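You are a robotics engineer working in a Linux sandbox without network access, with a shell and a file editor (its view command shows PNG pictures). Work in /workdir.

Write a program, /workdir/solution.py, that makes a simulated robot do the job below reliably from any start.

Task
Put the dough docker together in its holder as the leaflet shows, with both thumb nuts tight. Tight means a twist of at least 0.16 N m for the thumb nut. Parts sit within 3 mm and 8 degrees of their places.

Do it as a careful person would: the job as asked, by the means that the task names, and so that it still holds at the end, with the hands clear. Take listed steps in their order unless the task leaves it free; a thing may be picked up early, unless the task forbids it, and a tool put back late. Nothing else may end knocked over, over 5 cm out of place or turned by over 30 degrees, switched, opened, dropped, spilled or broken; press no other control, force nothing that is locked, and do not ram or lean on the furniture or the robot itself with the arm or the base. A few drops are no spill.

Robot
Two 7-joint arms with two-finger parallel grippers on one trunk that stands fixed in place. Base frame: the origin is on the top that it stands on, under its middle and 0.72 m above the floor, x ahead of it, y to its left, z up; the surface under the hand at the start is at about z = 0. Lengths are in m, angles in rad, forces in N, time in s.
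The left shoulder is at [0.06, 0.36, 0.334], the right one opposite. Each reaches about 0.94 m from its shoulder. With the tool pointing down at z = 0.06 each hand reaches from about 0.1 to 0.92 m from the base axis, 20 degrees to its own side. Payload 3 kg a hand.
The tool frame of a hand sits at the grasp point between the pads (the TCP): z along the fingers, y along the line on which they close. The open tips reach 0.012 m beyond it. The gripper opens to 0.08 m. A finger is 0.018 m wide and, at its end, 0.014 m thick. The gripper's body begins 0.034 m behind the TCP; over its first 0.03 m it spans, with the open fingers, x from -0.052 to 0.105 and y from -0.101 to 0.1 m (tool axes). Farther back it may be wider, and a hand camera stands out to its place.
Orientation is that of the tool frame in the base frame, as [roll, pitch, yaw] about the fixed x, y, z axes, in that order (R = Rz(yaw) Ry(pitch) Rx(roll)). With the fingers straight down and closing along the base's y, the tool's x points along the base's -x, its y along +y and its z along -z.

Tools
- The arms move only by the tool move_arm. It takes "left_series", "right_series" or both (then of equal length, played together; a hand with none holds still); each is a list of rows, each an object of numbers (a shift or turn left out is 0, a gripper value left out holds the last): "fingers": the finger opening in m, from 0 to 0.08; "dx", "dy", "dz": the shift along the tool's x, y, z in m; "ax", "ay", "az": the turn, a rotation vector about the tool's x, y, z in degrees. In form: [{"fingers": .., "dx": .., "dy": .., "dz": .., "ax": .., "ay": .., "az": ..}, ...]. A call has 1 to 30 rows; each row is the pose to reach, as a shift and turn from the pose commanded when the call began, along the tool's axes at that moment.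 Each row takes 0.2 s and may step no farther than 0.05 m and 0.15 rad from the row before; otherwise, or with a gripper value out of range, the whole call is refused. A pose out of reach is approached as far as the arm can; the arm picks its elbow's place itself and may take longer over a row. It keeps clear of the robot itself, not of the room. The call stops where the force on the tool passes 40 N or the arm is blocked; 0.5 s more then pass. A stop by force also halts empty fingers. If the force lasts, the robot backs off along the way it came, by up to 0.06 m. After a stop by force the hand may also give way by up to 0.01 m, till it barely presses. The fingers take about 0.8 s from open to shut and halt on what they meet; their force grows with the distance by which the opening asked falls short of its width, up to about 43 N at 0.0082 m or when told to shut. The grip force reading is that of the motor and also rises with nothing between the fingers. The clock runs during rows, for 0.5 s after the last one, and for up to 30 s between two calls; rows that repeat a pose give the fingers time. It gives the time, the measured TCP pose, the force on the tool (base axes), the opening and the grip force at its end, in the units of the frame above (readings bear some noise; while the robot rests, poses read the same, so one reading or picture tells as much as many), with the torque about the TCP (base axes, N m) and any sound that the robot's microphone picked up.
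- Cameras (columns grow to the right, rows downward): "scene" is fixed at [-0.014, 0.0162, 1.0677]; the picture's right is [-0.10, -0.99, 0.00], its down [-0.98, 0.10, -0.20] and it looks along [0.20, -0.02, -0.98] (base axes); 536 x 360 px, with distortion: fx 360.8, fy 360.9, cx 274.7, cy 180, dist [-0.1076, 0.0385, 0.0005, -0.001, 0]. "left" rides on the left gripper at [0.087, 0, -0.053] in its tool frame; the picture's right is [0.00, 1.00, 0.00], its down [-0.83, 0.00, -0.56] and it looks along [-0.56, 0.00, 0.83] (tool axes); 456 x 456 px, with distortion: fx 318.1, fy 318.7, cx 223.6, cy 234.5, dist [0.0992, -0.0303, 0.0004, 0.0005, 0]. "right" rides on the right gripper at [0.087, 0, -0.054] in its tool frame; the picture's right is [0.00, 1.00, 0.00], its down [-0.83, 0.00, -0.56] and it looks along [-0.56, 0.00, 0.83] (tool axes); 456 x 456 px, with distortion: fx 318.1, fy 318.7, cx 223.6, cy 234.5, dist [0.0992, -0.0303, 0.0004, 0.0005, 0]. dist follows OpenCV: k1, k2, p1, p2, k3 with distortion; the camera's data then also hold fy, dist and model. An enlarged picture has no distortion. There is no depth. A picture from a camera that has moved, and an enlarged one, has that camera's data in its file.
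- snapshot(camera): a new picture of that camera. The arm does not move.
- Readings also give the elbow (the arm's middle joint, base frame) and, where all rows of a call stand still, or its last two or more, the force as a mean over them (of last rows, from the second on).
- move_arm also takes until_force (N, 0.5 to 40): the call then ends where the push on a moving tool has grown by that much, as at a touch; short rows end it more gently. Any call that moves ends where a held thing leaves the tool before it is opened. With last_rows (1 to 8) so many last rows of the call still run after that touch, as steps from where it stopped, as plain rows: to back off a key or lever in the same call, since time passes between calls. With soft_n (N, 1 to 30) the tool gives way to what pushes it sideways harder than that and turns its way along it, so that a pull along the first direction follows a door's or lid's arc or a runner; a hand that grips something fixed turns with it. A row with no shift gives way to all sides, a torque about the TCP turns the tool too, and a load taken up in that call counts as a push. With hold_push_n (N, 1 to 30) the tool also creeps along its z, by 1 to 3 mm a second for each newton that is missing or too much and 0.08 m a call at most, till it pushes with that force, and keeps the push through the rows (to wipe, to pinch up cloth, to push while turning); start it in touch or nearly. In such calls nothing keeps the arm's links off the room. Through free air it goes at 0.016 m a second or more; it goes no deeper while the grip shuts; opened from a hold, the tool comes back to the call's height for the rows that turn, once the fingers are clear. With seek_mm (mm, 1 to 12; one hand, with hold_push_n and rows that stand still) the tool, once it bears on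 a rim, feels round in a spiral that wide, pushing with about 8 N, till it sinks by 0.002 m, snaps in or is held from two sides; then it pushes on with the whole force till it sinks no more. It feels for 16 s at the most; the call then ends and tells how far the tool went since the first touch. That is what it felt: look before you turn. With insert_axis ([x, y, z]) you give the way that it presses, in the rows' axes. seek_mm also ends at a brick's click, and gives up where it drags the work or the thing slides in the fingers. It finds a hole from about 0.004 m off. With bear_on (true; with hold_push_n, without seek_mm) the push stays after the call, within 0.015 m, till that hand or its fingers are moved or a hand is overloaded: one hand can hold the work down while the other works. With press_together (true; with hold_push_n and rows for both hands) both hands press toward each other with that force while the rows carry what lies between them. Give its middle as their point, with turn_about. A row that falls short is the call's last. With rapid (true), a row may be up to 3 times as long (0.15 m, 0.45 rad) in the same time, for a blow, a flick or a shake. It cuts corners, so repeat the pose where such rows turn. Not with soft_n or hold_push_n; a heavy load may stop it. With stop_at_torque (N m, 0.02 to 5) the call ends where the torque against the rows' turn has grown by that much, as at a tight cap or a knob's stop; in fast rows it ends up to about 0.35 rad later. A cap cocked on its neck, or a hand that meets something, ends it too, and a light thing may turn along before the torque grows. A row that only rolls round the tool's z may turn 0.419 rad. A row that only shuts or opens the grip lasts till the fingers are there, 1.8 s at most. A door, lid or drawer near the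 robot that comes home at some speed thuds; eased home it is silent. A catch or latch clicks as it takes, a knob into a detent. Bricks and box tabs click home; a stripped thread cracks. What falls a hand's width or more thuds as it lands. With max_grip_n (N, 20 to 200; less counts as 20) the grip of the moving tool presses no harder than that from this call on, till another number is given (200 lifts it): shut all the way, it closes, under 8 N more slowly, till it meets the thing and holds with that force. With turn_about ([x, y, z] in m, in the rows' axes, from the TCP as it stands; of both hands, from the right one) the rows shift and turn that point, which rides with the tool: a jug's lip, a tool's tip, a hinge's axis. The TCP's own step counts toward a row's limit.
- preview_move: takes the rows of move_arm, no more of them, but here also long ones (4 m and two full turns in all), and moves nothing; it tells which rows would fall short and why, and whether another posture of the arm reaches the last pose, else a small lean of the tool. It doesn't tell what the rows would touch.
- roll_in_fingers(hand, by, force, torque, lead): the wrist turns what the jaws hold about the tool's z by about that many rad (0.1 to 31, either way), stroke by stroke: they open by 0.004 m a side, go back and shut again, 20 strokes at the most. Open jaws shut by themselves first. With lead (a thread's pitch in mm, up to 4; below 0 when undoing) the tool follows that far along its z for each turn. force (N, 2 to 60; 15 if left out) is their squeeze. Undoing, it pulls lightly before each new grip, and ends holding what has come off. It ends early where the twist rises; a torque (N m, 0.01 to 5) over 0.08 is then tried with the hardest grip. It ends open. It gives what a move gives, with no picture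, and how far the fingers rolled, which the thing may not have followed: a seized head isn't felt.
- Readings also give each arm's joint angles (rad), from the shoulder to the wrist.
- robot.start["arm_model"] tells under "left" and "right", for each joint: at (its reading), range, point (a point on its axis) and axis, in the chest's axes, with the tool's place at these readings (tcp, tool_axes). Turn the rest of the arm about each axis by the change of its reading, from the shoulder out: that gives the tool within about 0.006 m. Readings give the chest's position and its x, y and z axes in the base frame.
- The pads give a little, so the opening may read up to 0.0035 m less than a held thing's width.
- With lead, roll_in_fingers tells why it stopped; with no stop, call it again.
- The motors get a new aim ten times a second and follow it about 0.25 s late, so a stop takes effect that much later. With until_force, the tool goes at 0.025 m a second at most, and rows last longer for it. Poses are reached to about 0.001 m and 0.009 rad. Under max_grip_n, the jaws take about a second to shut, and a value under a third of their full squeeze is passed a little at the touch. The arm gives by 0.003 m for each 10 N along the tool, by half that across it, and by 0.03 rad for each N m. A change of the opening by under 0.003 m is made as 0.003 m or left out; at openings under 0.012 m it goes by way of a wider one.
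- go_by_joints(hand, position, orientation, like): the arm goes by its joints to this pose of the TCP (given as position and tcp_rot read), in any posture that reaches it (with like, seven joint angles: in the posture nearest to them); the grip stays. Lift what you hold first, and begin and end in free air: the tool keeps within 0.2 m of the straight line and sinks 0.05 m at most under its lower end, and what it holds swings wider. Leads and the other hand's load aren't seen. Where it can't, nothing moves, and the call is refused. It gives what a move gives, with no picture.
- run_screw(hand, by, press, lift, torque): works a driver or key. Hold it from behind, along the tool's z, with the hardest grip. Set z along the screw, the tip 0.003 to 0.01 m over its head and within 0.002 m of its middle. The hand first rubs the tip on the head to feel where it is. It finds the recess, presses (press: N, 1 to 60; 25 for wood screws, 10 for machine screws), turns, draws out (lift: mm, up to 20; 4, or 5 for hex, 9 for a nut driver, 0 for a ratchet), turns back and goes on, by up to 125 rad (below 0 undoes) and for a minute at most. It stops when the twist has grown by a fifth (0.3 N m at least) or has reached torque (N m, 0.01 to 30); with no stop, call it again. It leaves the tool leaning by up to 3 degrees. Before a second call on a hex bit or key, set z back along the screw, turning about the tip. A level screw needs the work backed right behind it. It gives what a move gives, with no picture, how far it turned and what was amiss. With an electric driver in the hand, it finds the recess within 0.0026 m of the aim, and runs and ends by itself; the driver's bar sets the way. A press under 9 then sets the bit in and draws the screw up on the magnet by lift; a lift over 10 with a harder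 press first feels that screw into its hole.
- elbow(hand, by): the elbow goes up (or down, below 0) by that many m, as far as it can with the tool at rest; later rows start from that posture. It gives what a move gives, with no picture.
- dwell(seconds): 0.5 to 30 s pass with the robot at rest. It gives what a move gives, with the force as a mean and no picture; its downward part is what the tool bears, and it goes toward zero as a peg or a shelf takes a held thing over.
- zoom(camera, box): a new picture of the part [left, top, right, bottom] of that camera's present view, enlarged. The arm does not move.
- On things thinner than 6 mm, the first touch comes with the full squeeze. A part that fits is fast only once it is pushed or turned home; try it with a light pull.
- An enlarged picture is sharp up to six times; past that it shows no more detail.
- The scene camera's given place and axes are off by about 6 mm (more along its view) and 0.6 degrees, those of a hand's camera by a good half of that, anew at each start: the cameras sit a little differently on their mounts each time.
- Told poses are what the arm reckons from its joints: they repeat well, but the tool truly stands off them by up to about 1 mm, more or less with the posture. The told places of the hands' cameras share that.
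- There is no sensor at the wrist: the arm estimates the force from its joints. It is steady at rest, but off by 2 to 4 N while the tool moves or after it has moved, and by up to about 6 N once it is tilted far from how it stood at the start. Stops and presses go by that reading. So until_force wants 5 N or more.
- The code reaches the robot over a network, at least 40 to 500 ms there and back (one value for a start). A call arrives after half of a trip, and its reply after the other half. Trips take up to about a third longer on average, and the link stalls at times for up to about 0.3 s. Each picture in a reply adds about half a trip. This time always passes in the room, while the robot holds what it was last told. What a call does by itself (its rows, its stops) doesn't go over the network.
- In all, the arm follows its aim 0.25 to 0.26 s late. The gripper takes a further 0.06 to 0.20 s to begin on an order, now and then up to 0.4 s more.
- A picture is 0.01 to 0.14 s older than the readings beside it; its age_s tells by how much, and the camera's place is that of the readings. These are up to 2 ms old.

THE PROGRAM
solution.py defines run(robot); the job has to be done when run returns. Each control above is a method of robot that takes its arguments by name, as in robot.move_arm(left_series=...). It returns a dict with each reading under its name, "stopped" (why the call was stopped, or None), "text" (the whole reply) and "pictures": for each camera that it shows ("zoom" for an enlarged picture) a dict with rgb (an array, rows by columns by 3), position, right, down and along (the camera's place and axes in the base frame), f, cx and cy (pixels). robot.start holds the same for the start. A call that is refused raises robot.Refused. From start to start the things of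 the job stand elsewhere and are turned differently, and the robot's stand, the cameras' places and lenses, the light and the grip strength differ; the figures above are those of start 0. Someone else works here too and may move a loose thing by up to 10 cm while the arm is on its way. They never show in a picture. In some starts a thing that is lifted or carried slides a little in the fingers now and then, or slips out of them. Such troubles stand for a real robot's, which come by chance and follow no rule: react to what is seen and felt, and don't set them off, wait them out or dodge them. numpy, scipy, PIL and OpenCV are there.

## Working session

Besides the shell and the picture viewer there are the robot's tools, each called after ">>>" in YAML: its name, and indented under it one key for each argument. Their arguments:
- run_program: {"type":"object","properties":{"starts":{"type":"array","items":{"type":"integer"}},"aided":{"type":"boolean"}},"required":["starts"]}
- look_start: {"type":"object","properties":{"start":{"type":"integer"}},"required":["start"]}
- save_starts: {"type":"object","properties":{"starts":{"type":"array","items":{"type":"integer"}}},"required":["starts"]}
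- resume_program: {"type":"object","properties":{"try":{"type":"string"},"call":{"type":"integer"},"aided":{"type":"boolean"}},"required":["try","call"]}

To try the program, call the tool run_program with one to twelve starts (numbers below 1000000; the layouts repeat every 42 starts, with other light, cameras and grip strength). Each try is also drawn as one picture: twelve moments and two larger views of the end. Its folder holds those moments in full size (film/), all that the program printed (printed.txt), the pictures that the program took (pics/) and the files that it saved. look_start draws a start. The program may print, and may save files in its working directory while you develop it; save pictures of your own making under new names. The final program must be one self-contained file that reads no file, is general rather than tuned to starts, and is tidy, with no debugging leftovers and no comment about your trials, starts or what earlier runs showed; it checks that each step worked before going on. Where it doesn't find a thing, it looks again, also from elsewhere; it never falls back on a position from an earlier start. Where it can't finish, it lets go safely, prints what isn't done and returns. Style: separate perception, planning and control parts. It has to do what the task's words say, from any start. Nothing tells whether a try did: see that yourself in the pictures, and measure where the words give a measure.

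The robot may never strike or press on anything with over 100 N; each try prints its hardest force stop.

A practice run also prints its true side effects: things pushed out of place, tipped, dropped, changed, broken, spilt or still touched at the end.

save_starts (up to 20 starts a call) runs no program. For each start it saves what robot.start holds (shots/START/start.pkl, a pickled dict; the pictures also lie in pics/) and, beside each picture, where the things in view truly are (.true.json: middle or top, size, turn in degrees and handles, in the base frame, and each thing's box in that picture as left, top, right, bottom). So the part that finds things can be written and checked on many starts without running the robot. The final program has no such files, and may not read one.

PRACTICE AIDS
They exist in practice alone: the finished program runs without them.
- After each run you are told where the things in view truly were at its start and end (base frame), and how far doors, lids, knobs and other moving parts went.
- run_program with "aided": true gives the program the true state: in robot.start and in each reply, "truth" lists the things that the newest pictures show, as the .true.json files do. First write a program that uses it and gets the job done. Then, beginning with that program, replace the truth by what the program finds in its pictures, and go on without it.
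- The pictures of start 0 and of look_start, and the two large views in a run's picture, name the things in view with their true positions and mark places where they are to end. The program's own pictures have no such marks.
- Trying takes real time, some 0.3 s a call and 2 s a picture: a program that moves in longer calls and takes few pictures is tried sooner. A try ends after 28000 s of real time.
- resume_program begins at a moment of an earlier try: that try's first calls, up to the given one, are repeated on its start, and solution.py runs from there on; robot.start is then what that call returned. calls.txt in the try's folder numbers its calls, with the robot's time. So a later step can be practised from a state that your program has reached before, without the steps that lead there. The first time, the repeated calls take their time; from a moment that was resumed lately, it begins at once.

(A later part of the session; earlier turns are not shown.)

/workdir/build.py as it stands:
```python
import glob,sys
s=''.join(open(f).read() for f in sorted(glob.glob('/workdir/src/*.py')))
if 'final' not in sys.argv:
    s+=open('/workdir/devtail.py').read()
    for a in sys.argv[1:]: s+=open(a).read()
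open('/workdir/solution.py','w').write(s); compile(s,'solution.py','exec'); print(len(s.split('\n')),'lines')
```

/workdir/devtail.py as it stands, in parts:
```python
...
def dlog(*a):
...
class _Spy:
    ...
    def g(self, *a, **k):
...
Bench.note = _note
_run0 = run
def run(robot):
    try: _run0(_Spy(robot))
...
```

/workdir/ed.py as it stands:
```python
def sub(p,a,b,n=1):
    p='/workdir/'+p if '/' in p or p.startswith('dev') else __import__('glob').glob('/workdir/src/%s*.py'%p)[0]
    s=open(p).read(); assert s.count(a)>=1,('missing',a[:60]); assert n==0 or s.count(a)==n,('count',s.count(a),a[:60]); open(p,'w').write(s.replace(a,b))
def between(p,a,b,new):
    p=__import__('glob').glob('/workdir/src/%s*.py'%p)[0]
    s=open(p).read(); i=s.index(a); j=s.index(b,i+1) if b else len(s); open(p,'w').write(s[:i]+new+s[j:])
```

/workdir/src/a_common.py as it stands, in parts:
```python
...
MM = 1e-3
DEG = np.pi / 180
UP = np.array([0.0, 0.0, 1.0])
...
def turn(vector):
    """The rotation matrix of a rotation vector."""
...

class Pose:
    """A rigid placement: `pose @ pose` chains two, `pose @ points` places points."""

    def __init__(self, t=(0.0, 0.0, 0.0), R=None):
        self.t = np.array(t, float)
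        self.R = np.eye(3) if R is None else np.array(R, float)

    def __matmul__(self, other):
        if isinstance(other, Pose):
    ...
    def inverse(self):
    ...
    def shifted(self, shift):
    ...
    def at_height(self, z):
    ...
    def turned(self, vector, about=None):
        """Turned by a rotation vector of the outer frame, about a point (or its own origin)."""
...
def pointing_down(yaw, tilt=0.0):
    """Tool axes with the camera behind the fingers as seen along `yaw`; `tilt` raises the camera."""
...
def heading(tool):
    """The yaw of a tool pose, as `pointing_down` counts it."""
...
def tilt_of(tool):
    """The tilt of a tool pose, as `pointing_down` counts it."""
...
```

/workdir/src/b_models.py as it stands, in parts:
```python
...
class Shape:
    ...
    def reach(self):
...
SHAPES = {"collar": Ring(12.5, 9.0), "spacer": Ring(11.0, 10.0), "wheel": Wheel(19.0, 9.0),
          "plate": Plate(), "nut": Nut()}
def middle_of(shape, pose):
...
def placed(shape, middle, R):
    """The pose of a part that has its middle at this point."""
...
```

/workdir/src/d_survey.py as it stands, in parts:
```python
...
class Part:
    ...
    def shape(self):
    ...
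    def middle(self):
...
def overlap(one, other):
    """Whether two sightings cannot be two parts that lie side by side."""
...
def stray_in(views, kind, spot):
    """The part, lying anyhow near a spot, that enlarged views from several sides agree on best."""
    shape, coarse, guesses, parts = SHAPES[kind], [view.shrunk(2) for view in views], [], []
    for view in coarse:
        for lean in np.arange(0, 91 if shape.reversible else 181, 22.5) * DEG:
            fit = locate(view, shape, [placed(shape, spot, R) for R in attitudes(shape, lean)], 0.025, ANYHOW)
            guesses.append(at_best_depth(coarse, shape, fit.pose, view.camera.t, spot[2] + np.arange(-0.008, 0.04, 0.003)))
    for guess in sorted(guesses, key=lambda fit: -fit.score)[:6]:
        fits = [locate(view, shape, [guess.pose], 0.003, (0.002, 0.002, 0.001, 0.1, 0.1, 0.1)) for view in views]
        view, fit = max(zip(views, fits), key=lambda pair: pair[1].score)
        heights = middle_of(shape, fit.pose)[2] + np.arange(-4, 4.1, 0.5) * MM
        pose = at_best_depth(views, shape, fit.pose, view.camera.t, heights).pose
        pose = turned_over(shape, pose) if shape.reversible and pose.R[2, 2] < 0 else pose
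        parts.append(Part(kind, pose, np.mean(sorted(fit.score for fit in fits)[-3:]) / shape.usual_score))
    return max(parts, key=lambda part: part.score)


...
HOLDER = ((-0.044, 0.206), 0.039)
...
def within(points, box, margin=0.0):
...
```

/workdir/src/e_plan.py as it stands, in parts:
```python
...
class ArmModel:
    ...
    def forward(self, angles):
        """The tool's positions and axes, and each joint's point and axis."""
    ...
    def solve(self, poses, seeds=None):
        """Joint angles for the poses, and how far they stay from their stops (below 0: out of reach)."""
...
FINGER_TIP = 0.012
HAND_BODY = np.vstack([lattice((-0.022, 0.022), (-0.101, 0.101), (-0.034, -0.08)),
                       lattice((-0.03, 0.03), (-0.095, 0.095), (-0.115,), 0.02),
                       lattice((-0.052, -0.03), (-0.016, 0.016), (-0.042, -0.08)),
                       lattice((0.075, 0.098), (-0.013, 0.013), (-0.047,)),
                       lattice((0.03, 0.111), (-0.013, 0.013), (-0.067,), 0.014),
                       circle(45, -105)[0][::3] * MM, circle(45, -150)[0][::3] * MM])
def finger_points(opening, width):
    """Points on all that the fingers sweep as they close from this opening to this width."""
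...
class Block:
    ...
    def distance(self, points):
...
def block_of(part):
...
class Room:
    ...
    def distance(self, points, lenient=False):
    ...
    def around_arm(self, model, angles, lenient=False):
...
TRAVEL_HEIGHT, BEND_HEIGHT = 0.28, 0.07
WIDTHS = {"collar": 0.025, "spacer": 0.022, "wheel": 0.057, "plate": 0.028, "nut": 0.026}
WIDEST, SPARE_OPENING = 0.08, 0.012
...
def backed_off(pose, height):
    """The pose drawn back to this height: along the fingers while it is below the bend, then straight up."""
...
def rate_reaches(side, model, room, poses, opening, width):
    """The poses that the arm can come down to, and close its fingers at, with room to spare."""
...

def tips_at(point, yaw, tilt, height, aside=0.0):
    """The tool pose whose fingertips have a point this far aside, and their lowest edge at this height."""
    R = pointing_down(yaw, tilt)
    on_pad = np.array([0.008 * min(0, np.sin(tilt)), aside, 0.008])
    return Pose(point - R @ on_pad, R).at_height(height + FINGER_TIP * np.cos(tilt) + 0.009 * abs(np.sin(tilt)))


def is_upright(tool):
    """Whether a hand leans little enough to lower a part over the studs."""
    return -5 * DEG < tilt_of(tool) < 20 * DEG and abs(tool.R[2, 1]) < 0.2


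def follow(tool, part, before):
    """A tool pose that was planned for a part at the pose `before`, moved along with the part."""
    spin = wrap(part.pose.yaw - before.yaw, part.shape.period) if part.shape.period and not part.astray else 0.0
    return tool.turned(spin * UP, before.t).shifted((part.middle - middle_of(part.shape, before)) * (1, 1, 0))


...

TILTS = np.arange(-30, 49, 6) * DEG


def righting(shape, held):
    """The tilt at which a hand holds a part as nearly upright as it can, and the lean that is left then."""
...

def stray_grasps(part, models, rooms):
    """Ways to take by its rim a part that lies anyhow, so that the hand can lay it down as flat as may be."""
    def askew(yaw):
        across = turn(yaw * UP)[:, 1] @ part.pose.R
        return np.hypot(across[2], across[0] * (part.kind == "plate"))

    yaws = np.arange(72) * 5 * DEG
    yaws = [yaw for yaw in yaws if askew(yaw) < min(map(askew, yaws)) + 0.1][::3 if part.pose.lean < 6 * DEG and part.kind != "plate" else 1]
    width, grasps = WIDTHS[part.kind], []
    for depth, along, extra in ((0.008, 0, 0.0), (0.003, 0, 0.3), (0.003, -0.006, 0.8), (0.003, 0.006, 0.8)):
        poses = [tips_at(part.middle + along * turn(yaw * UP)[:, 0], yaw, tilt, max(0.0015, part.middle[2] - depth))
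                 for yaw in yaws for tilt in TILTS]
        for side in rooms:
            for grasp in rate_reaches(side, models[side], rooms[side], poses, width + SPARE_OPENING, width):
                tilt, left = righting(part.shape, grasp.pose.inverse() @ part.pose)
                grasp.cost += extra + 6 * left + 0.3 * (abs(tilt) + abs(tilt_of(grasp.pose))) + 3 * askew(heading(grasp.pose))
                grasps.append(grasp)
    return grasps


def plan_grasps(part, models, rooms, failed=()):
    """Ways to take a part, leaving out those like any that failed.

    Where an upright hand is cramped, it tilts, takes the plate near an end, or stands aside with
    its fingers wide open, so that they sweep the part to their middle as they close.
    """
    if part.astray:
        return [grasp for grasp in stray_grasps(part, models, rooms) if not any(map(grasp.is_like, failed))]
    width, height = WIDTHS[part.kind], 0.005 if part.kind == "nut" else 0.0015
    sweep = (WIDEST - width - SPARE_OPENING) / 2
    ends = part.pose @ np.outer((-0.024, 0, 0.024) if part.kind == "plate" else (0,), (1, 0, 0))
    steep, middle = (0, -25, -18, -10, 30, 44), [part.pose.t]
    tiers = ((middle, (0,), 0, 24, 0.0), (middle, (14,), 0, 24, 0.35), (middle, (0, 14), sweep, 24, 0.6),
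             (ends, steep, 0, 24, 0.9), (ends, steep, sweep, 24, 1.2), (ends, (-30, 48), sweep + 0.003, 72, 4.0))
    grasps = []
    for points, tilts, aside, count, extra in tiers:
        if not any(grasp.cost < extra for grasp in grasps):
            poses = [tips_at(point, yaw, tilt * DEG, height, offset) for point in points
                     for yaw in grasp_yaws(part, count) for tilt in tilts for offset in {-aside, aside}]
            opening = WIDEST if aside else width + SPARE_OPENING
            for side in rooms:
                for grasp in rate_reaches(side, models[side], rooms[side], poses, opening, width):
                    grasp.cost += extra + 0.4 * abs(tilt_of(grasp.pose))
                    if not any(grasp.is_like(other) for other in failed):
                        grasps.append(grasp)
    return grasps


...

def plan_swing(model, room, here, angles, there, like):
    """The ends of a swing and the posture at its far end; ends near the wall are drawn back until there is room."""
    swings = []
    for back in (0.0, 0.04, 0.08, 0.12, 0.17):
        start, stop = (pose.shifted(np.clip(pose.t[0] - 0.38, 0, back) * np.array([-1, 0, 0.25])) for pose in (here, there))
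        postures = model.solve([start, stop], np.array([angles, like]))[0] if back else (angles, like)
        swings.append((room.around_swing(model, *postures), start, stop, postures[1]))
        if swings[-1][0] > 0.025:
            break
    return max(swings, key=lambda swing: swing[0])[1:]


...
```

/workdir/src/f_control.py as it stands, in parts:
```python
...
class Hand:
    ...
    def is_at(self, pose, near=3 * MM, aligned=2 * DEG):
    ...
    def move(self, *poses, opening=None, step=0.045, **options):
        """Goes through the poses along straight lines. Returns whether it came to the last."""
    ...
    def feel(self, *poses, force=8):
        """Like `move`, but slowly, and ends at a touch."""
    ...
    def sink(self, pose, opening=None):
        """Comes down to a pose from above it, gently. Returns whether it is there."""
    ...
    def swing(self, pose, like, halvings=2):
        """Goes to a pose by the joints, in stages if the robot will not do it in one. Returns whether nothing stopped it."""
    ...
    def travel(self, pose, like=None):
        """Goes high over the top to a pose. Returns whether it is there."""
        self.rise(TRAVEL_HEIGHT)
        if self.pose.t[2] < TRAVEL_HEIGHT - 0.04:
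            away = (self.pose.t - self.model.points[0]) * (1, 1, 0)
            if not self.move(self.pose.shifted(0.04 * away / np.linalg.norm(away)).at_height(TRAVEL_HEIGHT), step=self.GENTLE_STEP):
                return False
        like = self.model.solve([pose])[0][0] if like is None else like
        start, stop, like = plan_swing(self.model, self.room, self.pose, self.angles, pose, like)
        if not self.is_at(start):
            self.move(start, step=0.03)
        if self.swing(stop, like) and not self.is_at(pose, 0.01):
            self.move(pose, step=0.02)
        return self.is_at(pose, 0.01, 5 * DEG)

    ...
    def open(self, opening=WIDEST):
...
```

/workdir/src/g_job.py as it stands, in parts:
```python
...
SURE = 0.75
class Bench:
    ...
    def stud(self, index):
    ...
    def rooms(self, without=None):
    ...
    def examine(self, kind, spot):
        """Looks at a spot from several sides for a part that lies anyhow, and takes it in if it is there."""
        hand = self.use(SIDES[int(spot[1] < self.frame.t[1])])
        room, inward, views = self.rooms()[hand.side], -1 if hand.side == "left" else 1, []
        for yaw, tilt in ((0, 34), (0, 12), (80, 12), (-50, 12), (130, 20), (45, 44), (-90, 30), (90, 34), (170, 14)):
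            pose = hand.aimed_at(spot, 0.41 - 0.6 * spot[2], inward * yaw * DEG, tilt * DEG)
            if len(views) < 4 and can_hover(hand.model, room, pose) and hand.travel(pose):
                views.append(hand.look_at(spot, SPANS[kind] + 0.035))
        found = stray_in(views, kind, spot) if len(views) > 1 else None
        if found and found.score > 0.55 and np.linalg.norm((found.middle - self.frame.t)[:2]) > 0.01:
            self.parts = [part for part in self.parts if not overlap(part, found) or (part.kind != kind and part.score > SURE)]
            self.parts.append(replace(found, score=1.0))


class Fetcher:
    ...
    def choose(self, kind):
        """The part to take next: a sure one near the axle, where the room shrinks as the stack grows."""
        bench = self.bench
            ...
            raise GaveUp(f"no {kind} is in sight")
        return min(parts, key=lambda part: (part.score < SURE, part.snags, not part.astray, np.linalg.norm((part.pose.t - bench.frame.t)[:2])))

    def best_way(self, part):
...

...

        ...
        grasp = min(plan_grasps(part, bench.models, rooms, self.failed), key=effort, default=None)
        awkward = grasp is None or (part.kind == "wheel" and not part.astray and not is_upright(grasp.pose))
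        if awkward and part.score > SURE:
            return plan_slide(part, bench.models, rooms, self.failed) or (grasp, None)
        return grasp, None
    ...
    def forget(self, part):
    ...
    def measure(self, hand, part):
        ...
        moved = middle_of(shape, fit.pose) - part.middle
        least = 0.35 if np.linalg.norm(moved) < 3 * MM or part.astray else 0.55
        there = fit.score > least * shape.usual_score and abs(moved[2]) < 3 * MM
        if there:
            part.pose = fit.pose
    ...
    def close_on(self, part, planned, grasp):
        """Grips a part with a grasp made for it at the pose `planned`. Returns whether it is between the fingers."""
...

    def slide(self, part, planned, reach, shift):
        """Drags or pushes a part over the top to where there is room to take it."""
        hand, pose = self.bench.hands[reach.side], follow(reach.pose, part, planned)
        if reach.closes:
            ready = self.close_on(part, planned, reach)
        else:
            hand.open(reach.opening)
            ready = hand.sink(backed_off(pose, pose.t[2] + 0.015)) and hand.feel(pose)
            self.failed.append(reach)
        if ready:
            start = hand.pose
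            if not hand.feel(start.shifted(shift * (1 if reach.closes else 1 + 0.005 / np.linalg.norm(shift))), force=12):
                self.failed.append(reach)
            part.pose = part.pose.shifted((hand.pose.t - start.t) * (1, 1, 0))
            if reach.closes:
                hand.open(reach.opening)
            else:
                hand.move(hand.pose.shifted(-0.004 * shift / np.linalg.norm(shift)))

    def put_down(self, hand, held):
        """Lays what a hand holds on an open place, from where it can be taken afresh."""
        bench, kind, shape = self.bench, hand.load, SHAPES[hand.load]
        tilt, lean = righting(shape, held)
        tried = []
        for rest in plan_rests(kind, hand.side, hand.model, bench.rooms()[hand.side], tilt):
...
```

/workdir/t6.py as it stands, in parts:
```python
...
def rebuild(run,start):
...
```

```bash
cd /workdir && python3 - <<'E'
from ed import *
between('e','def tips_at(','def is_upright(','''def tips_at(point, yaw, tilt, height, aside=0.0, ahead=0.0):
    """The tool pose whose fingertips have a point this far aside and ahead, and their lowest edge at this height."""
    R = pointing_down(yaw, tilt)
    return Pose(point - R @ (-ahead, aside, 0.008), R).at_height(height + FINGER_TIP * np.cos(tilt) + 0.009 * abs(np.sin(tilt)))


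''')
between('e','def stray_grasps(','def plan_grasps(','''def hold_on(part, tool):
    """How much of what the fingers would touch lies on their pads: of a line across the rim, or between two pins."""
    line = np.linspace(-1, 1, 9) * MM
    if part.kind == "wheel":
        touch = part.middle + np.outer(7 * line, np.cross(part.pose.R[:, 2], tool.R[:, 1]))
    else:
        touch = part.pose @ np.outer(4 * line - 5 * MM, UP)
    x, _, z = (tool.inverse() @ touch).T
    return np.mean((np.abs(x) < 0.008) & (z < FINGER_TIP - 1 * MM) & (z > -0.005))


def stray_grasps(part, models, rooms):
    """Ways to take by its rim a part that lies anyhow, so that the hand can lay it down as flat as may be."""
    def askew(yaw):
        across = turn(yaw * UP)[:, 1] @ part.pose.R
        return np.hypot(across[2], across[0] * (part.kind == "plate"))

    yaws = np.arange(72) * 5 * DEG
    yaws = yaws[[askew(yaw) < min(map(askew, yaws)) + 0.1 for yaw in yaws]]
    heights = {max(0.0015, part.middle[2] - depth) for depth in (0.012, 0.007, 0.0035, 0.002)}
    poses = [tips_at(part.middle, yaw, tilt, height, 0.0, ahead) for yaw in yaws[::1 + len(yaws) // 20]
             for tilt in np.r_[TILTS[::2], TILTS[-1]] for height in heights for ahead in (-0.004, 0.0, 0.004)]
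    poses = [pose for pose in poses if hold_on(part, pose) > (0.8 if part.kind == "wheel" else 0.4)]
    width = WIDTHS[part.kind]
    grasps = [grasp for side in rooms for grasp in rate_reaches(side, models[side], rooms[side], poses, width + SPARE_OPENING, width)]
    for grasp in grasps:
        tilt, left = righting(part.shape, grasp.pose.inverse() @ part.pose)
        grasp.cost += (5 * left + 0.3 * (abs(tilt) + abs(tilt_of(grasp.pose))) + 3 * askew(heading(grasp.pose))
                       + 2 * (1 - hold_on(part, grasp.pose)) + 30 * np.linalg.norm(part.middle - grasp.pose @ (0.003 * UP)))
    return grasps


''')
sub('e','''    tiers = ((middle, (0,), 0, 24, 0.0), (middle, (14,), 0, 24, 0.35), (middle, (0, 14), sweep, 24, 0.6),
             (ends, steep, 0, 24, 0.9), (ends, steep, sweep, 24, 1.2), (ends, (-30, 48), sweep + 0.003, 72, 4.0))
    grasps = []
    for points, tilts, aside, count, extra in tiers:
        if not any(grasp.cost < extra for grasp in grasps):
            poses = [tips_at(point, yaw, tilt * DEG, height, offset) for point in points
''','''    tiers = ((middle, (0,), 0, 0, 24, 0.0), (middle, (14,), 0, 0, 24, 0.35), (middle, (0, 14), sweep, 0, 24, 0.6),
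             (ends, steep, 0, 0, 24, 0.9), (ends, steep, sweep, 0, 24, 1.2), (ends, (-30, 48), sweep + 0.003, 0, 72, 4.0),
             (ends, (-30, -25, -18), sweep, 0.004, 72, 5.0))
    grasps = []
    for points, tilts, aside, ahead, count, extra in tiers:
        if not any(grasp.cost < extra for grasp in grasps):
            poses = [tips_at(point, yaw, tilt * DEG, height, offset, ahead) for point in points
''')
sub('e','''    return tool.turned(spin * UP, before.t).shifted((part.middle - middle_of(part.shape, before)) * (1, 1, 0))
''','''    shift = part.middle - middle_of(part.shape, before)
    return tool.turned(spin * UP, before.t).shifted(shift * (1, 1, part.astray and part.middle[2] > 0.012))
''')
sub('e','''def plan_swing(''','''def plan_rake(part, frame, models, rooms, failed=()):
    """The best way to draw a part off the holder with the closed fingertips on top of it, as a reach and a shift, or None."""
    aside = (frame.inverse() @ part.middle)[1]
    out = np.sign(aside) * turn(frame.yaw * UP)[:, 1]
    poses = [tips_at(part.middle + share * part.shape.radius * MM * out, yaw, tilt, part.middle[2] + 1 * MM)
             for share in (0.3, 0.7) for yaw in frame.yaw + np.arange(12) * np.pi / 6 for tilt in TILTS]
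    rakes = [rake for side in rooms for rake in rate_reaches(side, models[side], rooms[side], poses, 0.0, 0.0)
             if not any(map(rake.is_like, failed))]
    shift = max(0.02, HOLDER[1] + part.shape.reach * MM - abs(aside)) * out - 1.5 * MM * UP
    return (min(rakes, key=lambda rake: rake.cost), shift) if rakes else None


def plan_legs(model, angles, like):
    """Poses and postures, high and drawn in, that split a wide swing into legs which the joints can turn evenly."""
    count = int(abs(like[0] - angles[0]) / 1.2) + 1
    postures, legs = np.linspace(angles, like, count + 1), []
    for posture, t, R in list(zip(postures, *model.forward(postures)[:2]))[1:-1]:
        out = (t - model.points[0]) * (1, 1, 0)
        pose = Pose(model.points[0] + 0.44 * out / np.linalg.norm(out), R).at_height(max(t[2], TRAVEL_HEIGHT + 0.03))
        legs.append((pose, model.solve([pose], posture)[0][0]))
    return legs


def plan_swing(''')
sub('f','''        start, stop, like = plan_swing(self.model, self.room, self.pose, self.angles, pose, like)
        if not self.is_at(start):
            self.move(start, step=0.03)
        if self.swing(stop, like) and not self.is_at(pose, 0.01):
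            self.move(pose, step=0.02)
''','''        for goal, posture in (*plan_legs(self.model, self.angles, like), (pose, like)):
            start, stop, posture = plan_swing(self.model, self.room, self.pose, self.angles, goal, posture)
            if not self.is_at(start):
                self.move(start, step=0.03)
            if not self.swing(stop, posture):
                return False
        if not self.is_at(pose, 0.01):
            self.move(pose, step=0.02)
''')
sub('d','''        parts.append(Part(kind, pose, np.mean(sorted(fit.score for fit in fits)[-3:]) / shape.usual_score))''','''        parts.append(Part(kind, pose, np.mean(sorted(fit.score for fit in fits)[-3:])))''')
sub('g','''        if found and found.score > 0.55 and np.linalg.norm((found.middle - self.frame.t)[:2]) > 0.01:
            self.parts = [part for part in self.parts if not overlap(part, found) or (part.kind != kind and part.score > SURE)]
''','''        if found and found.score > 0.5 and apart(found.middle, self.frame.t) > 0.01:
            self.parts = [part for part in self.parts if apart(part.middle, found.middle) > (0.01 if part.score > SURE else 0.03)]
''')
sub('a','''class Pose:''','''def apart(one, other):
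    """The level distance between two points."""
    return float(np.linalg.norm((one - other)[:2]))


class Pose:''')
sub('g','key=lambda part: (part.score < SURE, part.snags, not part.astray, np.linalg.norm((part.pose.t - bench.frame.t)[:2])))','key=lambda part: (part.score < SURE, part.snags - 3.5 * part.astray, apart(part.middle, bench.frame.t)))')
sub('g','''        awkward = grasp is None or (part.kind == "wheel" and not part.astray and not is_upright(grasp.pose))
        if awkward and part.score > SURE:
''','''        if part.astray and (grasp is None or part.snags > 1) and within(bench.frame.inverse() @ part.middle, HOLDER, 0.025):
            return plan_rake(part, bench.frame, bench.models, rooms, self.failed) or (grasp, None)
        if part.score > SURE and (grasp is None or (part.kind == "wheel" and not part.astray and not is_upright(grasp.pose))):
''')
sub('g','''        least = 0.35 if np.linalg.norm(moved) < 3 * MM or part.astray else 0.55
''','''        least = 0.45 if part.astray else 0.35 if np.linalg.norm(moved) < 3 * MM else 0.55
''')
sub('g','abs(moved[2]) < 3 * MM\n','abs(moved[2]) < (5 if part.astray else 3) * MM\n')
between('g','    def slide(self, part, planned, reach, shift):','    def put_down(','''    def slide(self, part, planned, reach, shift):
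        """Drags, pushes or rakes a part to where there is room to take it."""
        hand, pose = self.bench.hands[reach.side], follow(reach.pose, part, planned)
        rakes = shift[2] < 0
        if reach.closes:
            ready = self.close_on(part, planned, reach)
        else:
            hand.open(reach.opening)
            ready = hand.sink(backed_off(pose, block_of(part).top + 0.02)) and (hand.feel(pose, force=6) or rakes)
            self.failed.append(reach)
        if ready:
            start = hand.pose
            way = shift * (1 if reach.closes else 1 + 0.005 / np.linalg.norm(shift))
            if not hand.feel(start.shifted(way * (0.1, 0.1, 1)), start.shifted(way), force=12 + 6 * rakes):
                self.failed.append(reach)
            part.pose = part.pose.shifted((hand.pose.t - start.t) * (1, 1, 0))
            if reach.closes:
                hand.open(reach.opening)
            elif not rakes:
                hand.move(hand.pose.shifted(-0.004 * shift / np.linalg.norm(shift)))
            if part.astray:
                self.forget(part)

''')
sub('devtail.py','_run0 = run\n','''_swing0 = Hand.swing
def _swing(self, pose, like, halvings=2):
    t = self.model.forward(np.linspace(self.angles, like, 21))[0]; d = t[-1] - t[0]
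    off = np.linalg.norm((t - t[0]) - np.outer(np.clip((t - t[0]) @ d / max(d @ d, 1e-9), 0, 1), d), axis=1).max(); sink = min(t[0, 2], t[-1, 2]) - t[:, 2].min()
    if off > 0.17 or sink > 0.04: dlog("WIDE swing off %.2f sink %.3f" % (off, sink))
    r = _swing0(self, pose, like, halvings)
    if r and np.abs(self.angles - like).max() > 0.5: dlog("OTHER posture", np.round(like, 2).tolist())
    return r
Hand.swing = _swing
_run0 = run
''')
E
grep -n "np.linalg.norm((.*)\[:2\])" src/*.py | cut -c1-170; cat t5.py
```

```text
src/a_common.py:38:    return float(np.linalg.norm((one - other)[:2]))
src/d_survey.py:101:    return bool(np.linalg.norm((pose.t - part.pose.t)[:2]) > 6 * MM or abs(spin) > 8 * DEG)
src/e_plan.py:262:    stretch = np.array([np.linalg.norm((pose.t - model.points[0])[:2]) for pose in poses])
src/e_plan.py:378:    shoulder = min(np.linalg.norm((place - model.points[0])[:2]) for model in models.values())
src/f_control.py:75:            if np.linalg.norm((pose.t - self.pose.t)[:2]) > 0.4 * MM:
src/g_job.py:515:            if np.linalg.norm((hand.pose.t - bench.stud(stud).t)[:2]) < 0.06:
from t4 import *
FR[12]=np.array([0.28,0.07]); FR[33]=FR[34]=np.array([0.28,-0.03])
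import sys,collections; C=collections.Counter(); t0=time.time()
class R: pass
def rs(g): return (g.side,round(heading(g.pose)/DEG),round(tilt_of(g.pose)/DEG),round(g.opening,3),round(g.width,3),round(float(g.cost),1))
for s in (eval(sys.argv[1]) if len(sys.argv)>1 else range(42)):
    st,T,models,parts,frame=scene(s); A=frame.t; pts=[]
    rb=R(); rb.start=st; hands={h:Hand(rb,h,None) for h in SIDES}
    for dx,h in ((0.0,0.09),(0.075,0.09),(0.145,0.126)):
        pts.append(lattice((A[0]+dx-0.024,A[0]+dx+0.024),(A[1]+0.326,A[1]+0.374),np.arange(0,h,0.006),0.006))
    leaf=[t for t in T if 'docker leaflet' in t['name']]
    if leaf:
        L=upright(leaf[0]['centre'][:2]+[0],(leaf[0]['yaw']+90)*DEG)
        for z in np.arange(0,0.24,0.006): pts.append(L@lattice((-0.089+z*0.62,-0.08+z*0.62),(-0.21,0.21),(z,),0.006))
    tree=cKDTree(np.vstack(pts))
    for p in parts:
        top=dict(nut=0.17,plate=0.144,collar=0.135,spacer=0.08,wheel=0.06)[p.kind]
        blocks=robot_blocks(models.values())+wall_blocks(frame)+holder_blocks(frame,top)+[block_of(o) for o in parts if o is not p]
        rooms={h:Room(blocks,tree,hands[o].parked_balls) for h,o in (SIDES,SIDES[::-1])}
        keep=p.pose
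        for it in range(6):
            G=sorted(plan_grasps(p,models,rooms),key=lambda g:g.cost)
            C[round(tilt_of(G[0].pose)/DEG) if G else None]+=it==0
            need=not G or (p.kind=='wheel' and abs(tilt_of(G[0].pose))>0.27)
            if need or it or G[0].cost>2.8:
                print('   '*(it>0),s,p.kind,np.round(p.pose.t[:2],3),np.round(p.pose.t[:2]-A[:2],3),G and rs(G[0]),end=' ')
                S=need and plan_slide(p,models,rooms)
                print('slide',S and (rs(S[0]),S[1][:2].round(3)) if need else '',flush=True)
            if not need or not S: break
            p.pose=p.pose.shifted(S[1])
        p.pose=keep
print([(k,v) for k,v in C.items() if not isinstance(k,tuple)], time.time()-t0)
```

```bash
cd /workdir && python3 - <<'E'
from ed import *
sub('g','rakes = shift[2] < 0','rakes = shift[2] < -1 * MM')
sub('d','bool(np.linalg.norm((pose.t - part.pose.t)[:2]) > 6 * MM','bool(apart(pose.t, part.pose.t) > 6 * MM')
sub('e','np.linalg.norm((pose.t - model.points[0])[:2])','apart(pose.t, model.points[0])')
sub('e','np.linalg.norm((place - model.points[0])[:2])','apart(place, model.points[0])')
sub('f','np.linalg.norm((pose.t - self.pose.t)[:2])','apart(pose.t, self.pose.t)')
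sub('g','np.linalg.norm((hand.pose.t - bench.stud(stud).t)[:2])','apart(hand.pose.t, bench.stud(stud).t)')
E
cat > t14.py <<'E'
from t6 import *
import time
def rs(g): return g and (g.side,np.round(g.pose.t*1e3).tolist(),round(heading(g.pose)/DEG),round(tilt_of(g.pose)/DEG),round(float(g.cost),1))
def edge(y): return turn(y*DEG*UP)@turn([0,np.pi/2,0])
for run,s,kind,m,R,depth in (('028_start9',9,'collar',(0.278,-0.014,0.026),np.eye(3),0.1445),('028_start13',13,'collar',(0.339,0.013,0.0125),edge(62),0.1445),('028_start13',13,'spacer',(0.395,0.104,0.015),np.eye(3),0.05),
      ('028_start19',19,'spacer',(0.316,0.091,0.026),np.eye(3),0.07),('028_start19',19,'wheel',(0.36,0.1,0.026),np.eye(3),0.07),('028_start19',19,'spacer',(0.332,0.07,0.15),np.eye(3),0.07),('028_start19',19,'nut',(0.3,-0.05,0.008),np.diag([1.,-1,-1]),0.01),('028_start19',19,'nut',(0.3,-0.05,0.013),edge(10),0.01),('028_start19',19,'wheel',(0.3,0.02,0.027),turn([-1.1,0,0]),0.07),('028_start19',19,'plate',(0.4,0.01,0.012),turn([0,0,1.3])@turn([0,-0.2,0]),0.02)):
    b=rebuild(run,s); b.stack_depth=depth; p=Part(kind,placed(SHAPES[kind],np.array(m),R),1.0); b.parts=[q for q in b.parts if apart(q.middle,p.middle)>0.07]
    t=time.time(); rooms=b.rooms(p); G=sorted(plan_grasps(p,b.models,rooms),key=lambda g:g.cost)
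    print(kind,np.round(b.frame.inverse()@p.middle,3),len(G),G and (rs(G[0]),round(hold_on(p,G[0].pose),2),np.round(G[0].pose.inverse()@p.middle*1e3),np.round(np.array(righting(p.shape,G[0].pose.inverse()@p.pose))/DEG)),'%.1fs'%(time.time()-t))
    t=time.time(); r=plan_rake(p,b.frame,b.models,rooms); print('    rake',r and (rs(r[0]),r[1].round(3)),'%.1fs'%(time.time()-t))
E
python3 t14.py; (python3 t5.py "range(0,21)" > t5a.txt &) ; python3 t5.py "range(21,42)" > t5b.txt; sleep 20; cat t5a.txt t5b.txt | cut -c1-170
```

```text
collar [ 0.048 -0.034 -0.138] 0 [] 4.7s
    rake (('left', [278.0, -29.0, 42.0], -90, 48, 0.9), array([ 0.   , -0.02 , -0.002])) 3.4s
collar [ 0.059 -0.056 -0.151] 0 [] 0.3s
    rake (('left', [339.0, 3.0, 28.0], -90, 48, 0.1), array([-0.   , -0.02 , -0.002])) 3.1s
spacer [ 0.115  0.035 -0.148] 0 [] 0.5s
    rake (('right', [395.0, 117.0, 31.0], 90, 42, 0.3), array([ 0.   ,  0.02 , -0.002])) 0.4s
spacer [ 0.036  0.021 -0.138] 0 [] 1.4s
    rake None 0.2s
wheel [ 0.08   0.03  -0.138] 0 [] 0.5s
    rake (('right', [360.0, 119.0, 42.0], 90, 48, 0.5), array([-0.   ,  0.038, -0.002])) 0.9s
spacer [ 0.052 -0.    -0.014] 2203 (('right', [333.0, 71.0, 156.0], 40, 6, 0.7), np.float64(1.0), array([0., 0., 6.]), array([6., 0.])) 19.4s
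    rake None 0.4s
nut [ 0.019 -0.12  -0.156] 202 (('left', [301.0, -53.0, 16.0], -80, 48, 10.3), np.float64(0.67), array([-4.,  0.,  8.]), array([-30., 102.])) 12.1s
    rake (('left', [305.0, -57.0, 24.0], -30, 42, 0.0), array([ 0.   , -0.02 , -0.002])) 14.0s
nut [ 0.019 -0.12  -0.151] 5 (('left', [292.0, -52.0, 16.0], -165, 42, 13.1), np.float64(0.67), array([4., 0., 8.]), array([48., 84.])) 6.4s
    rake (('left', [305.0, -57.0, 29.0], -30, 42, 0.0), array([ 0.   , -0.02 , -0.002])) 13.4s
wheel [ 0.02  -0.05  -0.137] 10 (('left', [300.0, 17.0, 30.0], -90, 48, 4.3), np.float64(1.0), array([0., 0., 4.]), array([-30.,  39.])) 1.5s
    rake (('left', [300.0, 8.0, 43.0], -90, 48, 0.1), array([ 0.   , -0.02 , -0.002])) 4.9s
plate [ 0.119 -0.061 -0.152] 57 (('right', [398.0, 4.0, 16.0], 75, -18, 1.3), np.float64(1.0), array([-5., -0.,  5.]), array([-6.,  1.])) 7.3s
    rake (('left', [400.0, -4.0, 28.0], -90, 30, 0.4), array([ 0.   , -0.02 , -0.002])) 5.7s
 0 wheel [0.136 0.244] [-0.094  0.224] ('right', -16, 44, 0.08, 0.057, 3.8) slide (('right', -16, 44, 0.08, 0.057, 3.8), array([ 0.02, -0.  ]))
    0 wheel [0.156 0.244] [-0.074  0.224] ('right', 164, -18, 0.08, 0.057, 2.1) slide (('right', 164, -18, 0.08, 0.057, 2.1), array([ 0.019, -0.035]))
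    0 wheel [0.175 0.209] [-0.055  0.189] ('right', 104, 0, 0.069, 0.057, 0.2) slide 
 0 wheel [0.243 0.29 ] [0.013 0.27 ] ('left', -67, 44, 0.069, 0.057, 1.9) slide (('left', -67, 44, 0.069, 0.057, 1.9), array([ 0.037, -0.047]))
    0 wheel [0.28  0.243] [0.05  0.223] ('right', 53, 0, 0.069, 0.057, 0.3) slide 
 1 collar [0.221 0.101] [-0.059  0.031] ('right', 10, -18, 0.08, 0.025, 5.7) slide 
 1 wheel [0.142 0.252] [-0.138  0.182] ('right', 118, -25, 0.069, 0.057, 3.7) slide (('right', 118, -25, 0.069, 0.057, 3.7), array([ 0.013, -0.058]))
    1 wheel [0.155 0.194] [-0.125  0.124] ('right', 88, 0, 0.069, 0.057, 0.1) slide 
 1 wheel [0.248 0.33 ] [-0.032  0.26 ] ('left', -55, 44, 0.069, 0.057, 2.1) slide (('left', -55, 44, 0.069, 0.057, 2.1), array([ 0.021, -0.056]))
    1 wheel [0.269 0.274] [-0.011  0.204] ('right', 95, 0, 0.069, 0.057, 0.3) slide 
 3 wheel [0.108 0.035] [-0.122  0.015] ('right', -151, -18, 0.069, 0.057, 1.8) slide (('right', -151, -18, 0.069, 0.057, 1.8), array([0.019, 0.005]))
    3 wheel [0.127 0.04 ] [-0.103  0.02 ] ('right', -151, -10, 0.069, 0.057, 1.3) slide 
 3 wheel [0.065 0.2  ] [-0.165  0.18 ] ('right', 138, -25, 0.069, 0.057, 2.7) slide (('right', 138, -25, 0.069, 0.057, 2.7), array([ 0.036, -0.018]))
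    3 wheel [0.101 0.182] [-0.129  0.162] ('right', -42, 30, 0.069, 0.057, 1.3) slide (('right', -42, 30, 0.069, 0.057, 1.3), array([0.04 , 0.002]))
    3 wheel [0.141 0.184] [-0.089  0.164] ('right', 78, 0, 0.069, 0.057, 0.3) slide 
 3 wheel [0.605 0.164] [0.375 0.144] ('left', -18, -25, 0.069, 0.057, 1.2) slide (('left', -18, -25, 0.069, 0.057, 1.2), array([-0.027,  0.053]))
    3 wheel [0.578 0.217] [0.348 0.197] ('left', -18, 0, 0.069, 0.057, 0.0) slide 
 4 wheel [0.454 0.053] [0.174 0.083] ('left', -108, -18, 0.069, 0.057, 1.2) slide (('left', -108, -18, 0.069, 0.057, 1.2), array([0.022, 0.034]))
    4 wheel [0.476 0.087] [0.195 0.117] ('left', -138, 0, 0.069, 0.057, 0.1) slide 
 4 wheel [0.354 0.247] [0.074 0.277] ('left', -78, 44, 0.069, 0.057, 1.3) slide (('left', -78, 44, 0.069, 0.057, 1.3), array([-0.002, -0.04 ]))
    4 wheel [0.352 0.207] [0.072 0.237] ('right', 72, 0, 0.069, 0.057, 0.3) slide 
 6 wheel [0.179 0.306] [-0.101  0.236] ('right', 170, -30, 0.08, 0.057, 6.4) slide (('left', -70, 48, 0.08, 0.057, 7.5), array([ 0.054, -0.025]))
    6 wheel [0.233 0.281] [-0.047  0.211] ('right', 140, 0, 0.069, 0.057, 0.5) slide 
 8 wheel [0.162 0.232] [-0.118  0.262] ('right', 110, -18, 0.069, 0.057, 1.4) slide (('right', 110, -18, 0.069, 0.057, 1.4), array([ 0.023, -0.033]))
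    8 wheel [0.185 0.199] [-0.095  0.229] ('right', -10, 0, 0.069, 0.057, 0.1) slide 
 9 wheel [0.104 0.207] [-0.126  0.187] ('right', -34, 44, 0.069, 0.057, 1.6) slide (('left', -34, 44, 0.069, 0.057, 2.5), array([0.079, 0.015]))
    9 wheel [0.183 0.222] [-0.047  0.202] ('right', 116, 0, 0.069, 0.057, 0.2) slide 
 10 wheel [0.62  0.005] [0.34  0.035] ('left', -29, -18, 0.069, 0.057, 1.3) slide (('left', -29, -18, 0.069, 0.057, 1.3), array([-0.038, -0.011]))
    10 wheel [ 0.582 -0.006] [0.302 0.024] ('right', -29, 0, 0.069, 0.057, 0.2) slide 
 10 wheel [0.148 0.236] [-0.132  0.266] ('right', 113, -25, 0.069, 0.057, 1.4) slide (('left', -67, 44, 0.069, 0.057, 2.6), array([ 0.037, -0.047]))
    10 wheel [0.185 0.189] [-0.095  0.219] ('right', -7, 0, 0.069, 0.057, 0.0) slide 
 11 wheel [0.653 0.068] [0.373 0.098] ('left', 6, -25, 0.069, 0.057, 1.3) slide (('left', 6, -25, 0.069, 0.057, 1.3), array([-0.059,  0.009]))
    11 wheel [0.594 0.077] [0.314 0.107] ('left', 6, 0, 0.069, 0.057, 0.1) slide 
 12 wheel [0.235 0.315] [-0.045  0.245] ('left', -73, 44, 0.08, 0.057, 2.6) slide (('right', -163, -10, 0.08, 0.057, 3.2), array([ 0.032, -0.051]))
    12 wheel [0.267 0.264] [-0.013  0.194] ('right', 17, 0, 0.069, 0.057, 0.2) slide 
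 15 wheel [ 0.173 -0.263] [-0.107 -0.133] ('left', -107, -25, 0.069, 0.057, 1.8) slide (('left', -137, -18, 0.069, 0.057, 2.0), array([ 0.068, -0.042]))
    15 wheel [ 0.241 -0.305] [-0.04  -0.175] ('left', -137, -10, 0.069, 0.057, 1.4) slide 
 16 wheel [ 0.084 -0.06 ] [-0.146  0.02 ] ('left', 10, 30, 0.08, 0.057, 2.9) slide (('left', -5, 20, 0.08, 0.08, 3.7), array([-0.003, -0.04 ]))
    16 wheel [ 0.081 -0.1  ] [-0.149 -0.02 ] ('left', -20, 30, 0.069, 0.057, 1.9) slide (('left', -20, 30, 0.069, 0.057, 1.9), array([ 0.02 , -0.002]))
    16 wheel [ 0.1   -0.102] [-0.13  -0.022] ('left', 160, -25, 0.08, 0.057, 2.6) slide (('left', 160, -25, 0.069, 0.057, 2.9), array([ 0.008, -0.018]))
    16 wheel [ 0.109 -0.12 ] [-0.121 -0.04 ] ('left', 160, -18, 0.069, 0.057, 2.3) slide (('left', 160, -18, 0.069, 0.057, 2.3), array([ 0.016, -0.011]))
    16 wheel [ 0.125 -0.131] [-0.105 -0.051] ('left', 10, 14, 0.069, 0.057, 1.6) slide 
 21 wheel [0.011 0.195] [-0.219  0.175] ('left', -160, 44, 0.069, 0.057, 2.5) slide (('left', -160, 44, 0.069, 0.057, 2.5), array([ 0.036, -0.017]))
    21 wheel [0.047 0.178] [-0.183  0.158] ('left', -40, 44, 0.08, 0.057, 3.1) slide (('left', -40, 44, 0.08, 0.057, 3.1), array([0.08 , 0.007]))
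    21 wheel [0.127 0.185] [-0.103  0.165] ('right', 80, 0, 0.069, 0.057, 0.8) slide 
 21 plate [ 0.064 -0.211] [-0.166 -0.231] ('right', 89, 44, 0.08, 0.028, 3.9) slide 
 22 wheel [0.175 0.236] [-0.105  0.266] ('right', 106, -18, 0.069, 0.057, 1.3) slide (('right', 106, -18, 0.069, 0.057, 1.3), array([ 0.001, -0.04 ]))
    22 wheel [0.176 0.196] [-0.104  0.226] ('right', 106, 0, 0.069, 0.057, 0.1) slide 
 25 wheel [0.361 0.331] [0.081 0.261] ('left', -77, 44, 0.069, 0.057, 1.3) slide (('left', -77, 44, 0.069, 0.057, 1.3), array([-0.021, -0.034]))
    25 wheel [0.34  0.297] [0.06  0.227] ('right', 73, 0, 0.069, 0.057, 0.4) slide 
 27 wheel [0.136 0.216] [-0.144  0.246] ('right', 117, -18, 0.069, 0.057, 1.3) slide (('right', 117, -18, 0.069, 0.057, 1.3), array([ 0.027, -0.03 ]))
    27 wheel [0.163 0.186] [-0.118  0.216] ('right', 87, 0, 0.069, 0.057, 0.1) slide 
 28 wheel [0.171 0.25 ] [-0.109  0.28 ] ('right', 172, -25, 0.069, 0.057, 2.0) slide (('right', 172, -25, 0.069, 0.057, 2.0), array([ 0.007, -0.06 ]))
    28 wheel [0.178 0.19 ] [-0.102  0.22 ] ('right', -8, 0, 0.069, 0.057, 0.1) slide 
 30 wheel [ 0.087 -0.118] [-0.193 -0.088] ('left', -14, 30, 0.069, 0.057, 1.1) slide (('left', -14, 30, 0.069, 0.057, 1.1), array([ 0.07 , -0.039]))
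    30 wheel [ 0.157 -0.157] [-0.123 -0.127] ('left', 16, 14, 0.069, 0.057, 0.5) slide 
 31 wheel [0.256 0.239] [-0.024  0.269] ('right', 48, -25, 0.069, 0.057, 1.3) slide (('right', 48, -25, 0.069, 0.057, 1.3), array([ 0.002, -0.04 ]))
    31 wheel [0.258 0.199] [-0.022  0.229] ('right', 48, 0, 0.069, 0.057, 0.1) slide 
 31 wheel [0.122 0.205] [-0.158  0.235] ('right', 113, -18, 0.069, 0.057, 1.2) slide (('right', 143, -18, 0.069, 0.057, 1.2), array([ 0.056, -0.022]))
    31 wheel [0.178 0.183] [-0.102  0.213] ('right', -7, 0, 0.069, 0.057, 0.0) slide 
 32 wheel [ 0.36  -0.061] [0.08  0.069] ('left', -102, -25, 0.069, 0.057, 1.3) slide (('left', -102, -25, 0.069, 0.057, 1.3), array([0.018, 0.036]))
    32 wheel [ 0.378 -0.025] [0.098 0.105] ('left', -102, 0, 0.069, 0.057, 0.1) slide 
 32 wheel [0.647 0.022] [0.367 0.152] ('left', -26, -18, 0.069, 0.057, 1.3) slide (('left', 19, -25, 0.08, 0.08, 0.3), array([-0.02 ,  0.057]))
    32 wheel [0.627 0.079] [0.347 0.209] ('left', -26, 0, 0.069, 0.057, 0.2) slide 
 34 spacer [ 0.152 -0.287] [-0.128 -0.257] ('left', 0, 48, 0.08, 0.022, 6.3) slide 
 35 wheel [ 0.117 -0.021] [-0.163  0.009] ('right', 40, 30, 0.069, 0.057, 1.7) slide (('right', 40, 14, 0.069, 0.057, 1.7), array([ 0.04 , -0.003]))
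    35 wheel [ 0.157 -0.024] [-0.123  0.006] ('right', 40, 14, 0.069, 0.057, 0.6) slide 
 41 wheel [0.144 0.245] [-0.136  0.175] ('right', 103, -25, 0.069, 0.057, 3.0) slide (('right', 103, -25, 0.069, 0.057, 3.0), array([ 0.019, -0.035]))
    41 wheel [0.163 0.21 ] [-0.117  0.14 ] ('right', 103, 0, 0.069, 0.057, 0.2) slide 
[(0, 236), (14, 51), (-25, 10), (44, 9), (-18, 7), (30, 5), (-10, 3), (48, 1)] 238.60770869255066
```

```bash
cd /workdir && python3 - <<'E'
from ed import *
sub('e','''for yaw in yaws[::1 + len(yaws) // 20]
             for tilt in np.r_[TILTS[::2], TILTS[-1]] for height''','''for yaw in yaws[::1 + len(yaws) // 30]
             for tilt in SOME_TILTS for height''')
sub('e','TILTS = np.arange(-30, 49, 6) * DEG\n','TILTS = np.arange(-30, 49, 3) * DEG\nSOME_TILTS = np.array([-30, -18, -6, 6, 18, 33, 48]) * DEG\n')
sub('e','''    poses = [tips_at(part.middle + share * part.shape.radius * MM * out, yaw, tilt, part.middle[2] + 1 * MM)
             for share in (0.3, 0.7) for yaw in frame.yaw + np.arange(12) * np.pi / 6 for tilt in TILTS]
''','''    poses = [tips_at(part.middle + share * part.shape.radius * MM * out, yaw, tilt, part.middle[2] + 1 * MM, offset)
             for share in (0.2, 0.6) for yaw in frame.yaw + np.arange(12) * np.pi / 6 for tilt in SOME_TILTS
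             for offset in (0.0, -0.008, 0.008)]
''')
sub('e','''    aside = (frame.inverse() @ part.middle)[1]
    out =''','''    aside = (frame.inverse() @ part.middle)[1]
    out =''')
sub('e','''    return (min(rakes, key=lambda rake: rake.cost), shift) if rakes else None''','''    return (min(rakes, key=lambda rake: rake.cost + 100 * apart(rake.pose @ (FINGER_TIP * UP), part.middle)), shift) if rakes else None''')
E
python3 t14.py
```

```text
collar [ 0.048 -0.034 -0.138] 0 [] 5.8s
    rake (('left', [278.0, -27.0, 42.0], -90, 48, 1.1), array([ 0.   , -0.02 , -0.002])) 6.0s
collar [ 0.059 -0.056 -0.151] 0 [] 0.3s
    rake (('left', [339.0, 5.0, 28.0], -90, 48, 0.1), array([-0.   , -0.02 , -0.002])) 4.1s
spacer [ 0.115  0.035 -0.148] 0 [] 0.7s
    rake (('right', [395.0, 111.0, 31.0], 90, 33, 0.7), array([ 0.   ,  0.02 , -0.002])) 0.6s
spacer [ 0.036  0.021 -0.138] 0 [] 1.6s
    rake None 0.3s
wheel [ 0.08   0.03  -0.138] 0 [] 0.5s
    rake (('right', [360.0, 110.0, 42.0], 90, 48, 1.2), array([-0.   ,  0.038, -0.002])) 1.2s
spacer [ 0.052 -0.    -0.014] 2644 (('right', [333.0, 71.0, 156.0], 45, 6, 0.7), np.float64(1.0), array([ 0., -0.,  6.]), array([6., 0.])) 23.0s
    rake None 0.5s
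nut [ 0.019 -0.12  -0.156] 251 (('left', [300.0, -53.0, 16.0], -90, 48, 10.3), np.float64(0.67), array([-4.,  0.,  8.]), array([-30., 102.])) 14.3s
    rake (('left', [300.0, -59.0, 24.0], -90, 48, 0.1), array([ 0.   , -0.02 , -0.002])) 20.5s
nut [ 0.019 -0.12  -0.151] 4 (('left', [297.0, -51.0, 21.0], -165, 48, 15.6), np.float64(0.67), array([-4.,  0.,  8.]), array([48., 90.])) 5.5s
    rake (('left', [300.0, -59.0, 29.0], -90, 48, 0.1), array([ 0.   , -0.02 , -0.002])) 20.4s
wheel [ 0.02  -0.05  -0.137] 4 (('left', [300.0, 17.0, 30.0], -90, 48, 4.3), np.float64(1.0), array([0., 0., 4.]), array([-30.,  39.])) 1.2s
    rake (('left', [300.0, 10.0, 43.0], -90, 48, 0.1), array([ 0.   , -0.02 , -0.002])) 6.8s
plate [ 0.119 -0.061 -0.152] 47 (('right', [398.0, 4.0, 16.0], 75, -18, 1.3), np.float64(1.0), array([-5., -0.,  5.]), array([-6.,  1.])) 6.4s
    rake (('left', [400.0, 3.0, 28.0], -90, 33, 0.6), array([ 0.   , -0.02 , -0.002])) 7.7s
```

```bash
cd /workdir && cat > t15.py <<'E'
from t6 import *
def why(b,p,side,pose,o,w):
    room=b.rooms(p)[side]; out=[]
    for name,pts,ps in (('fing',finger_points(o,w),[pose]),('body',HAND_BODY,[backed_off(pose,pose.t[2]+r) for r in (0,.025,.06,.11,.18,.26)]),('fing_up',finger_points(o,o),[backed_off(pose,pose.t[2]+r) for r in (.06,.11,.18,.26)])):
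        P=np.vstack([q@pts for q in ps]); d=[bl.distance(P).min() for bl in room.blocks]; i=int(np.argmin(d))
        out.append('%s %.1f blk%d %s col %.1f'%(name,d[i]*1e3,i,np.round(b.frame.inverse()@P[room.blocks[i].distance(P).argmin()],3),room.columns.query(P)[0].min()*1e3-3))
    a,m=b.models[side].solve([pose]); print(side,out,m,room.around_arm(b.models[side],a),'hold',hold_on(p,pose))
b=rebuild('028_start9',9); p=Part('collar',placed(SHAPES['collar'],np.array((0.278,-0.014,0.026)),np.eye(3)),1.0); b.parts=[q for q in b.parts if apart(q.middle,p.middle)>0.07]
for ah in (0,0.004): why(b,p,'left',tips_at(p.middle,-90*DEG,48*DEG,0.024,0,ah),0.037,0.025)
b=rebuild('028_start19',19); b.stack_depth=0.07; p=Part('spacer',placed(SHAPES['spacer'],np.array((0.316,0.091,0.026)),np.eye(3)),1.0); b.parts=[q for q in b.parts if apart(q.middle,p.middle)>0.07]
for off in (-0.008,0.008): why(b,p,'right',tips_at(p.middle+(0,0.0066,0),90*DEG,48*DEG,0.027,off),0,0)
print(b.frame.t,b.frame.yaw)
E
python3 t15.py
```

```text
left ['fing 2.0 blk12 [ 0.06  -0.037 -0.14 ] col 164.4', 'body -0.0 blk16 [ 0.052 -0.009 -0.021] col 105.7', 'fing_up 43.5 blk14 [ 0.066 -0.059 -0.067] col 174.8'] [0.81256656] [0.05] hold 0.1111111111111111
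left ['fing 2.0 blk12 [ 0.06  -0.034 -0.14 ] col 164.9', 'body -2.7 blk16 [ 0.052 -0.006 -0.021] col 106.1', 'fing_up 40.8 blk14 [ 0.066 -0.057 -0.067] col 174.8'] [0.812662] [0.05] hold 0.4444444444444444
right ['fing -6.2 blk17 [ 0.014  0.018 -0.123] col 184.8', 'body 2.7 blk16 [ 0.041  0.003 -0.018] col 128.0', 'fing_up 23.5 blk17 [ 0.014  0.05  -0.063] col 210.2'] [0.79681668] [0.05] hold 0.0
right ['fing 2.2 blk14 [ 0.058  0.018 -0.123] col 169.9', 'body -4.2 blk16 [ 0.048  0.003 -0.018] col 115.7', 'fing_up 29.6 blk17 [ 0.03   0.05  -0.063] col 196.3'] [0.78968875] [0.05] hold 0.0
[0.2804 0.0703 0.1638] 0.0017453292519943296
```

```bash
cd /workdir && python3 - <<'E'
from ed import *
sub('e','''             for share in (0.2, 0.6) for yaw in frame.yaw + np.arange(12) * np.pi / 6 for tilt in SOME_TILTS
''','''             for share in (0.2, 0.6) for yaw in frame.yaw + np.arange(24) * np.pi / 12 for tilt in SOME_TILTS
''')
E
python3 t14.py | head -10; python3 build.py hook_d.py
```

```text
collar [ 0.048 -0.034 -0.138] 0 [] 5.6s
    rake (('left', [278.0, -27.0, 42.0], -90, 48, 1.1), array([ 0.   , -0.02 , -0.002])) 11.6s
collar [ 0.059 -0.056 -0.151] 0 [] 0.3s
    rake (('left', [339.0, 5.0, 28.0], -90, 48, 0.1), array([-0.   , -0.02 , -0.002])) 8.3s
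spacer [ 0.115  0.035 -0.148] 0 [] 0.5s
    rake (('right', [395.0, 111.0, 31.0], 90, 33, 0.7), array([ 0.   ,  0.02 , -0.002])) 1.0s
spacer [ 0.036  0.021 -0.138] 0 [] 1.5s
    rake None 0.7s
wheel [ 0.08   0.03  -0.138] 0 [] 0.5s
    rake (('right', [360.0, 110.0, 42.0], 90, 48, 1.2), array([-0.   ,  0.038, -0.002])) 2.0s
2230 lines
```

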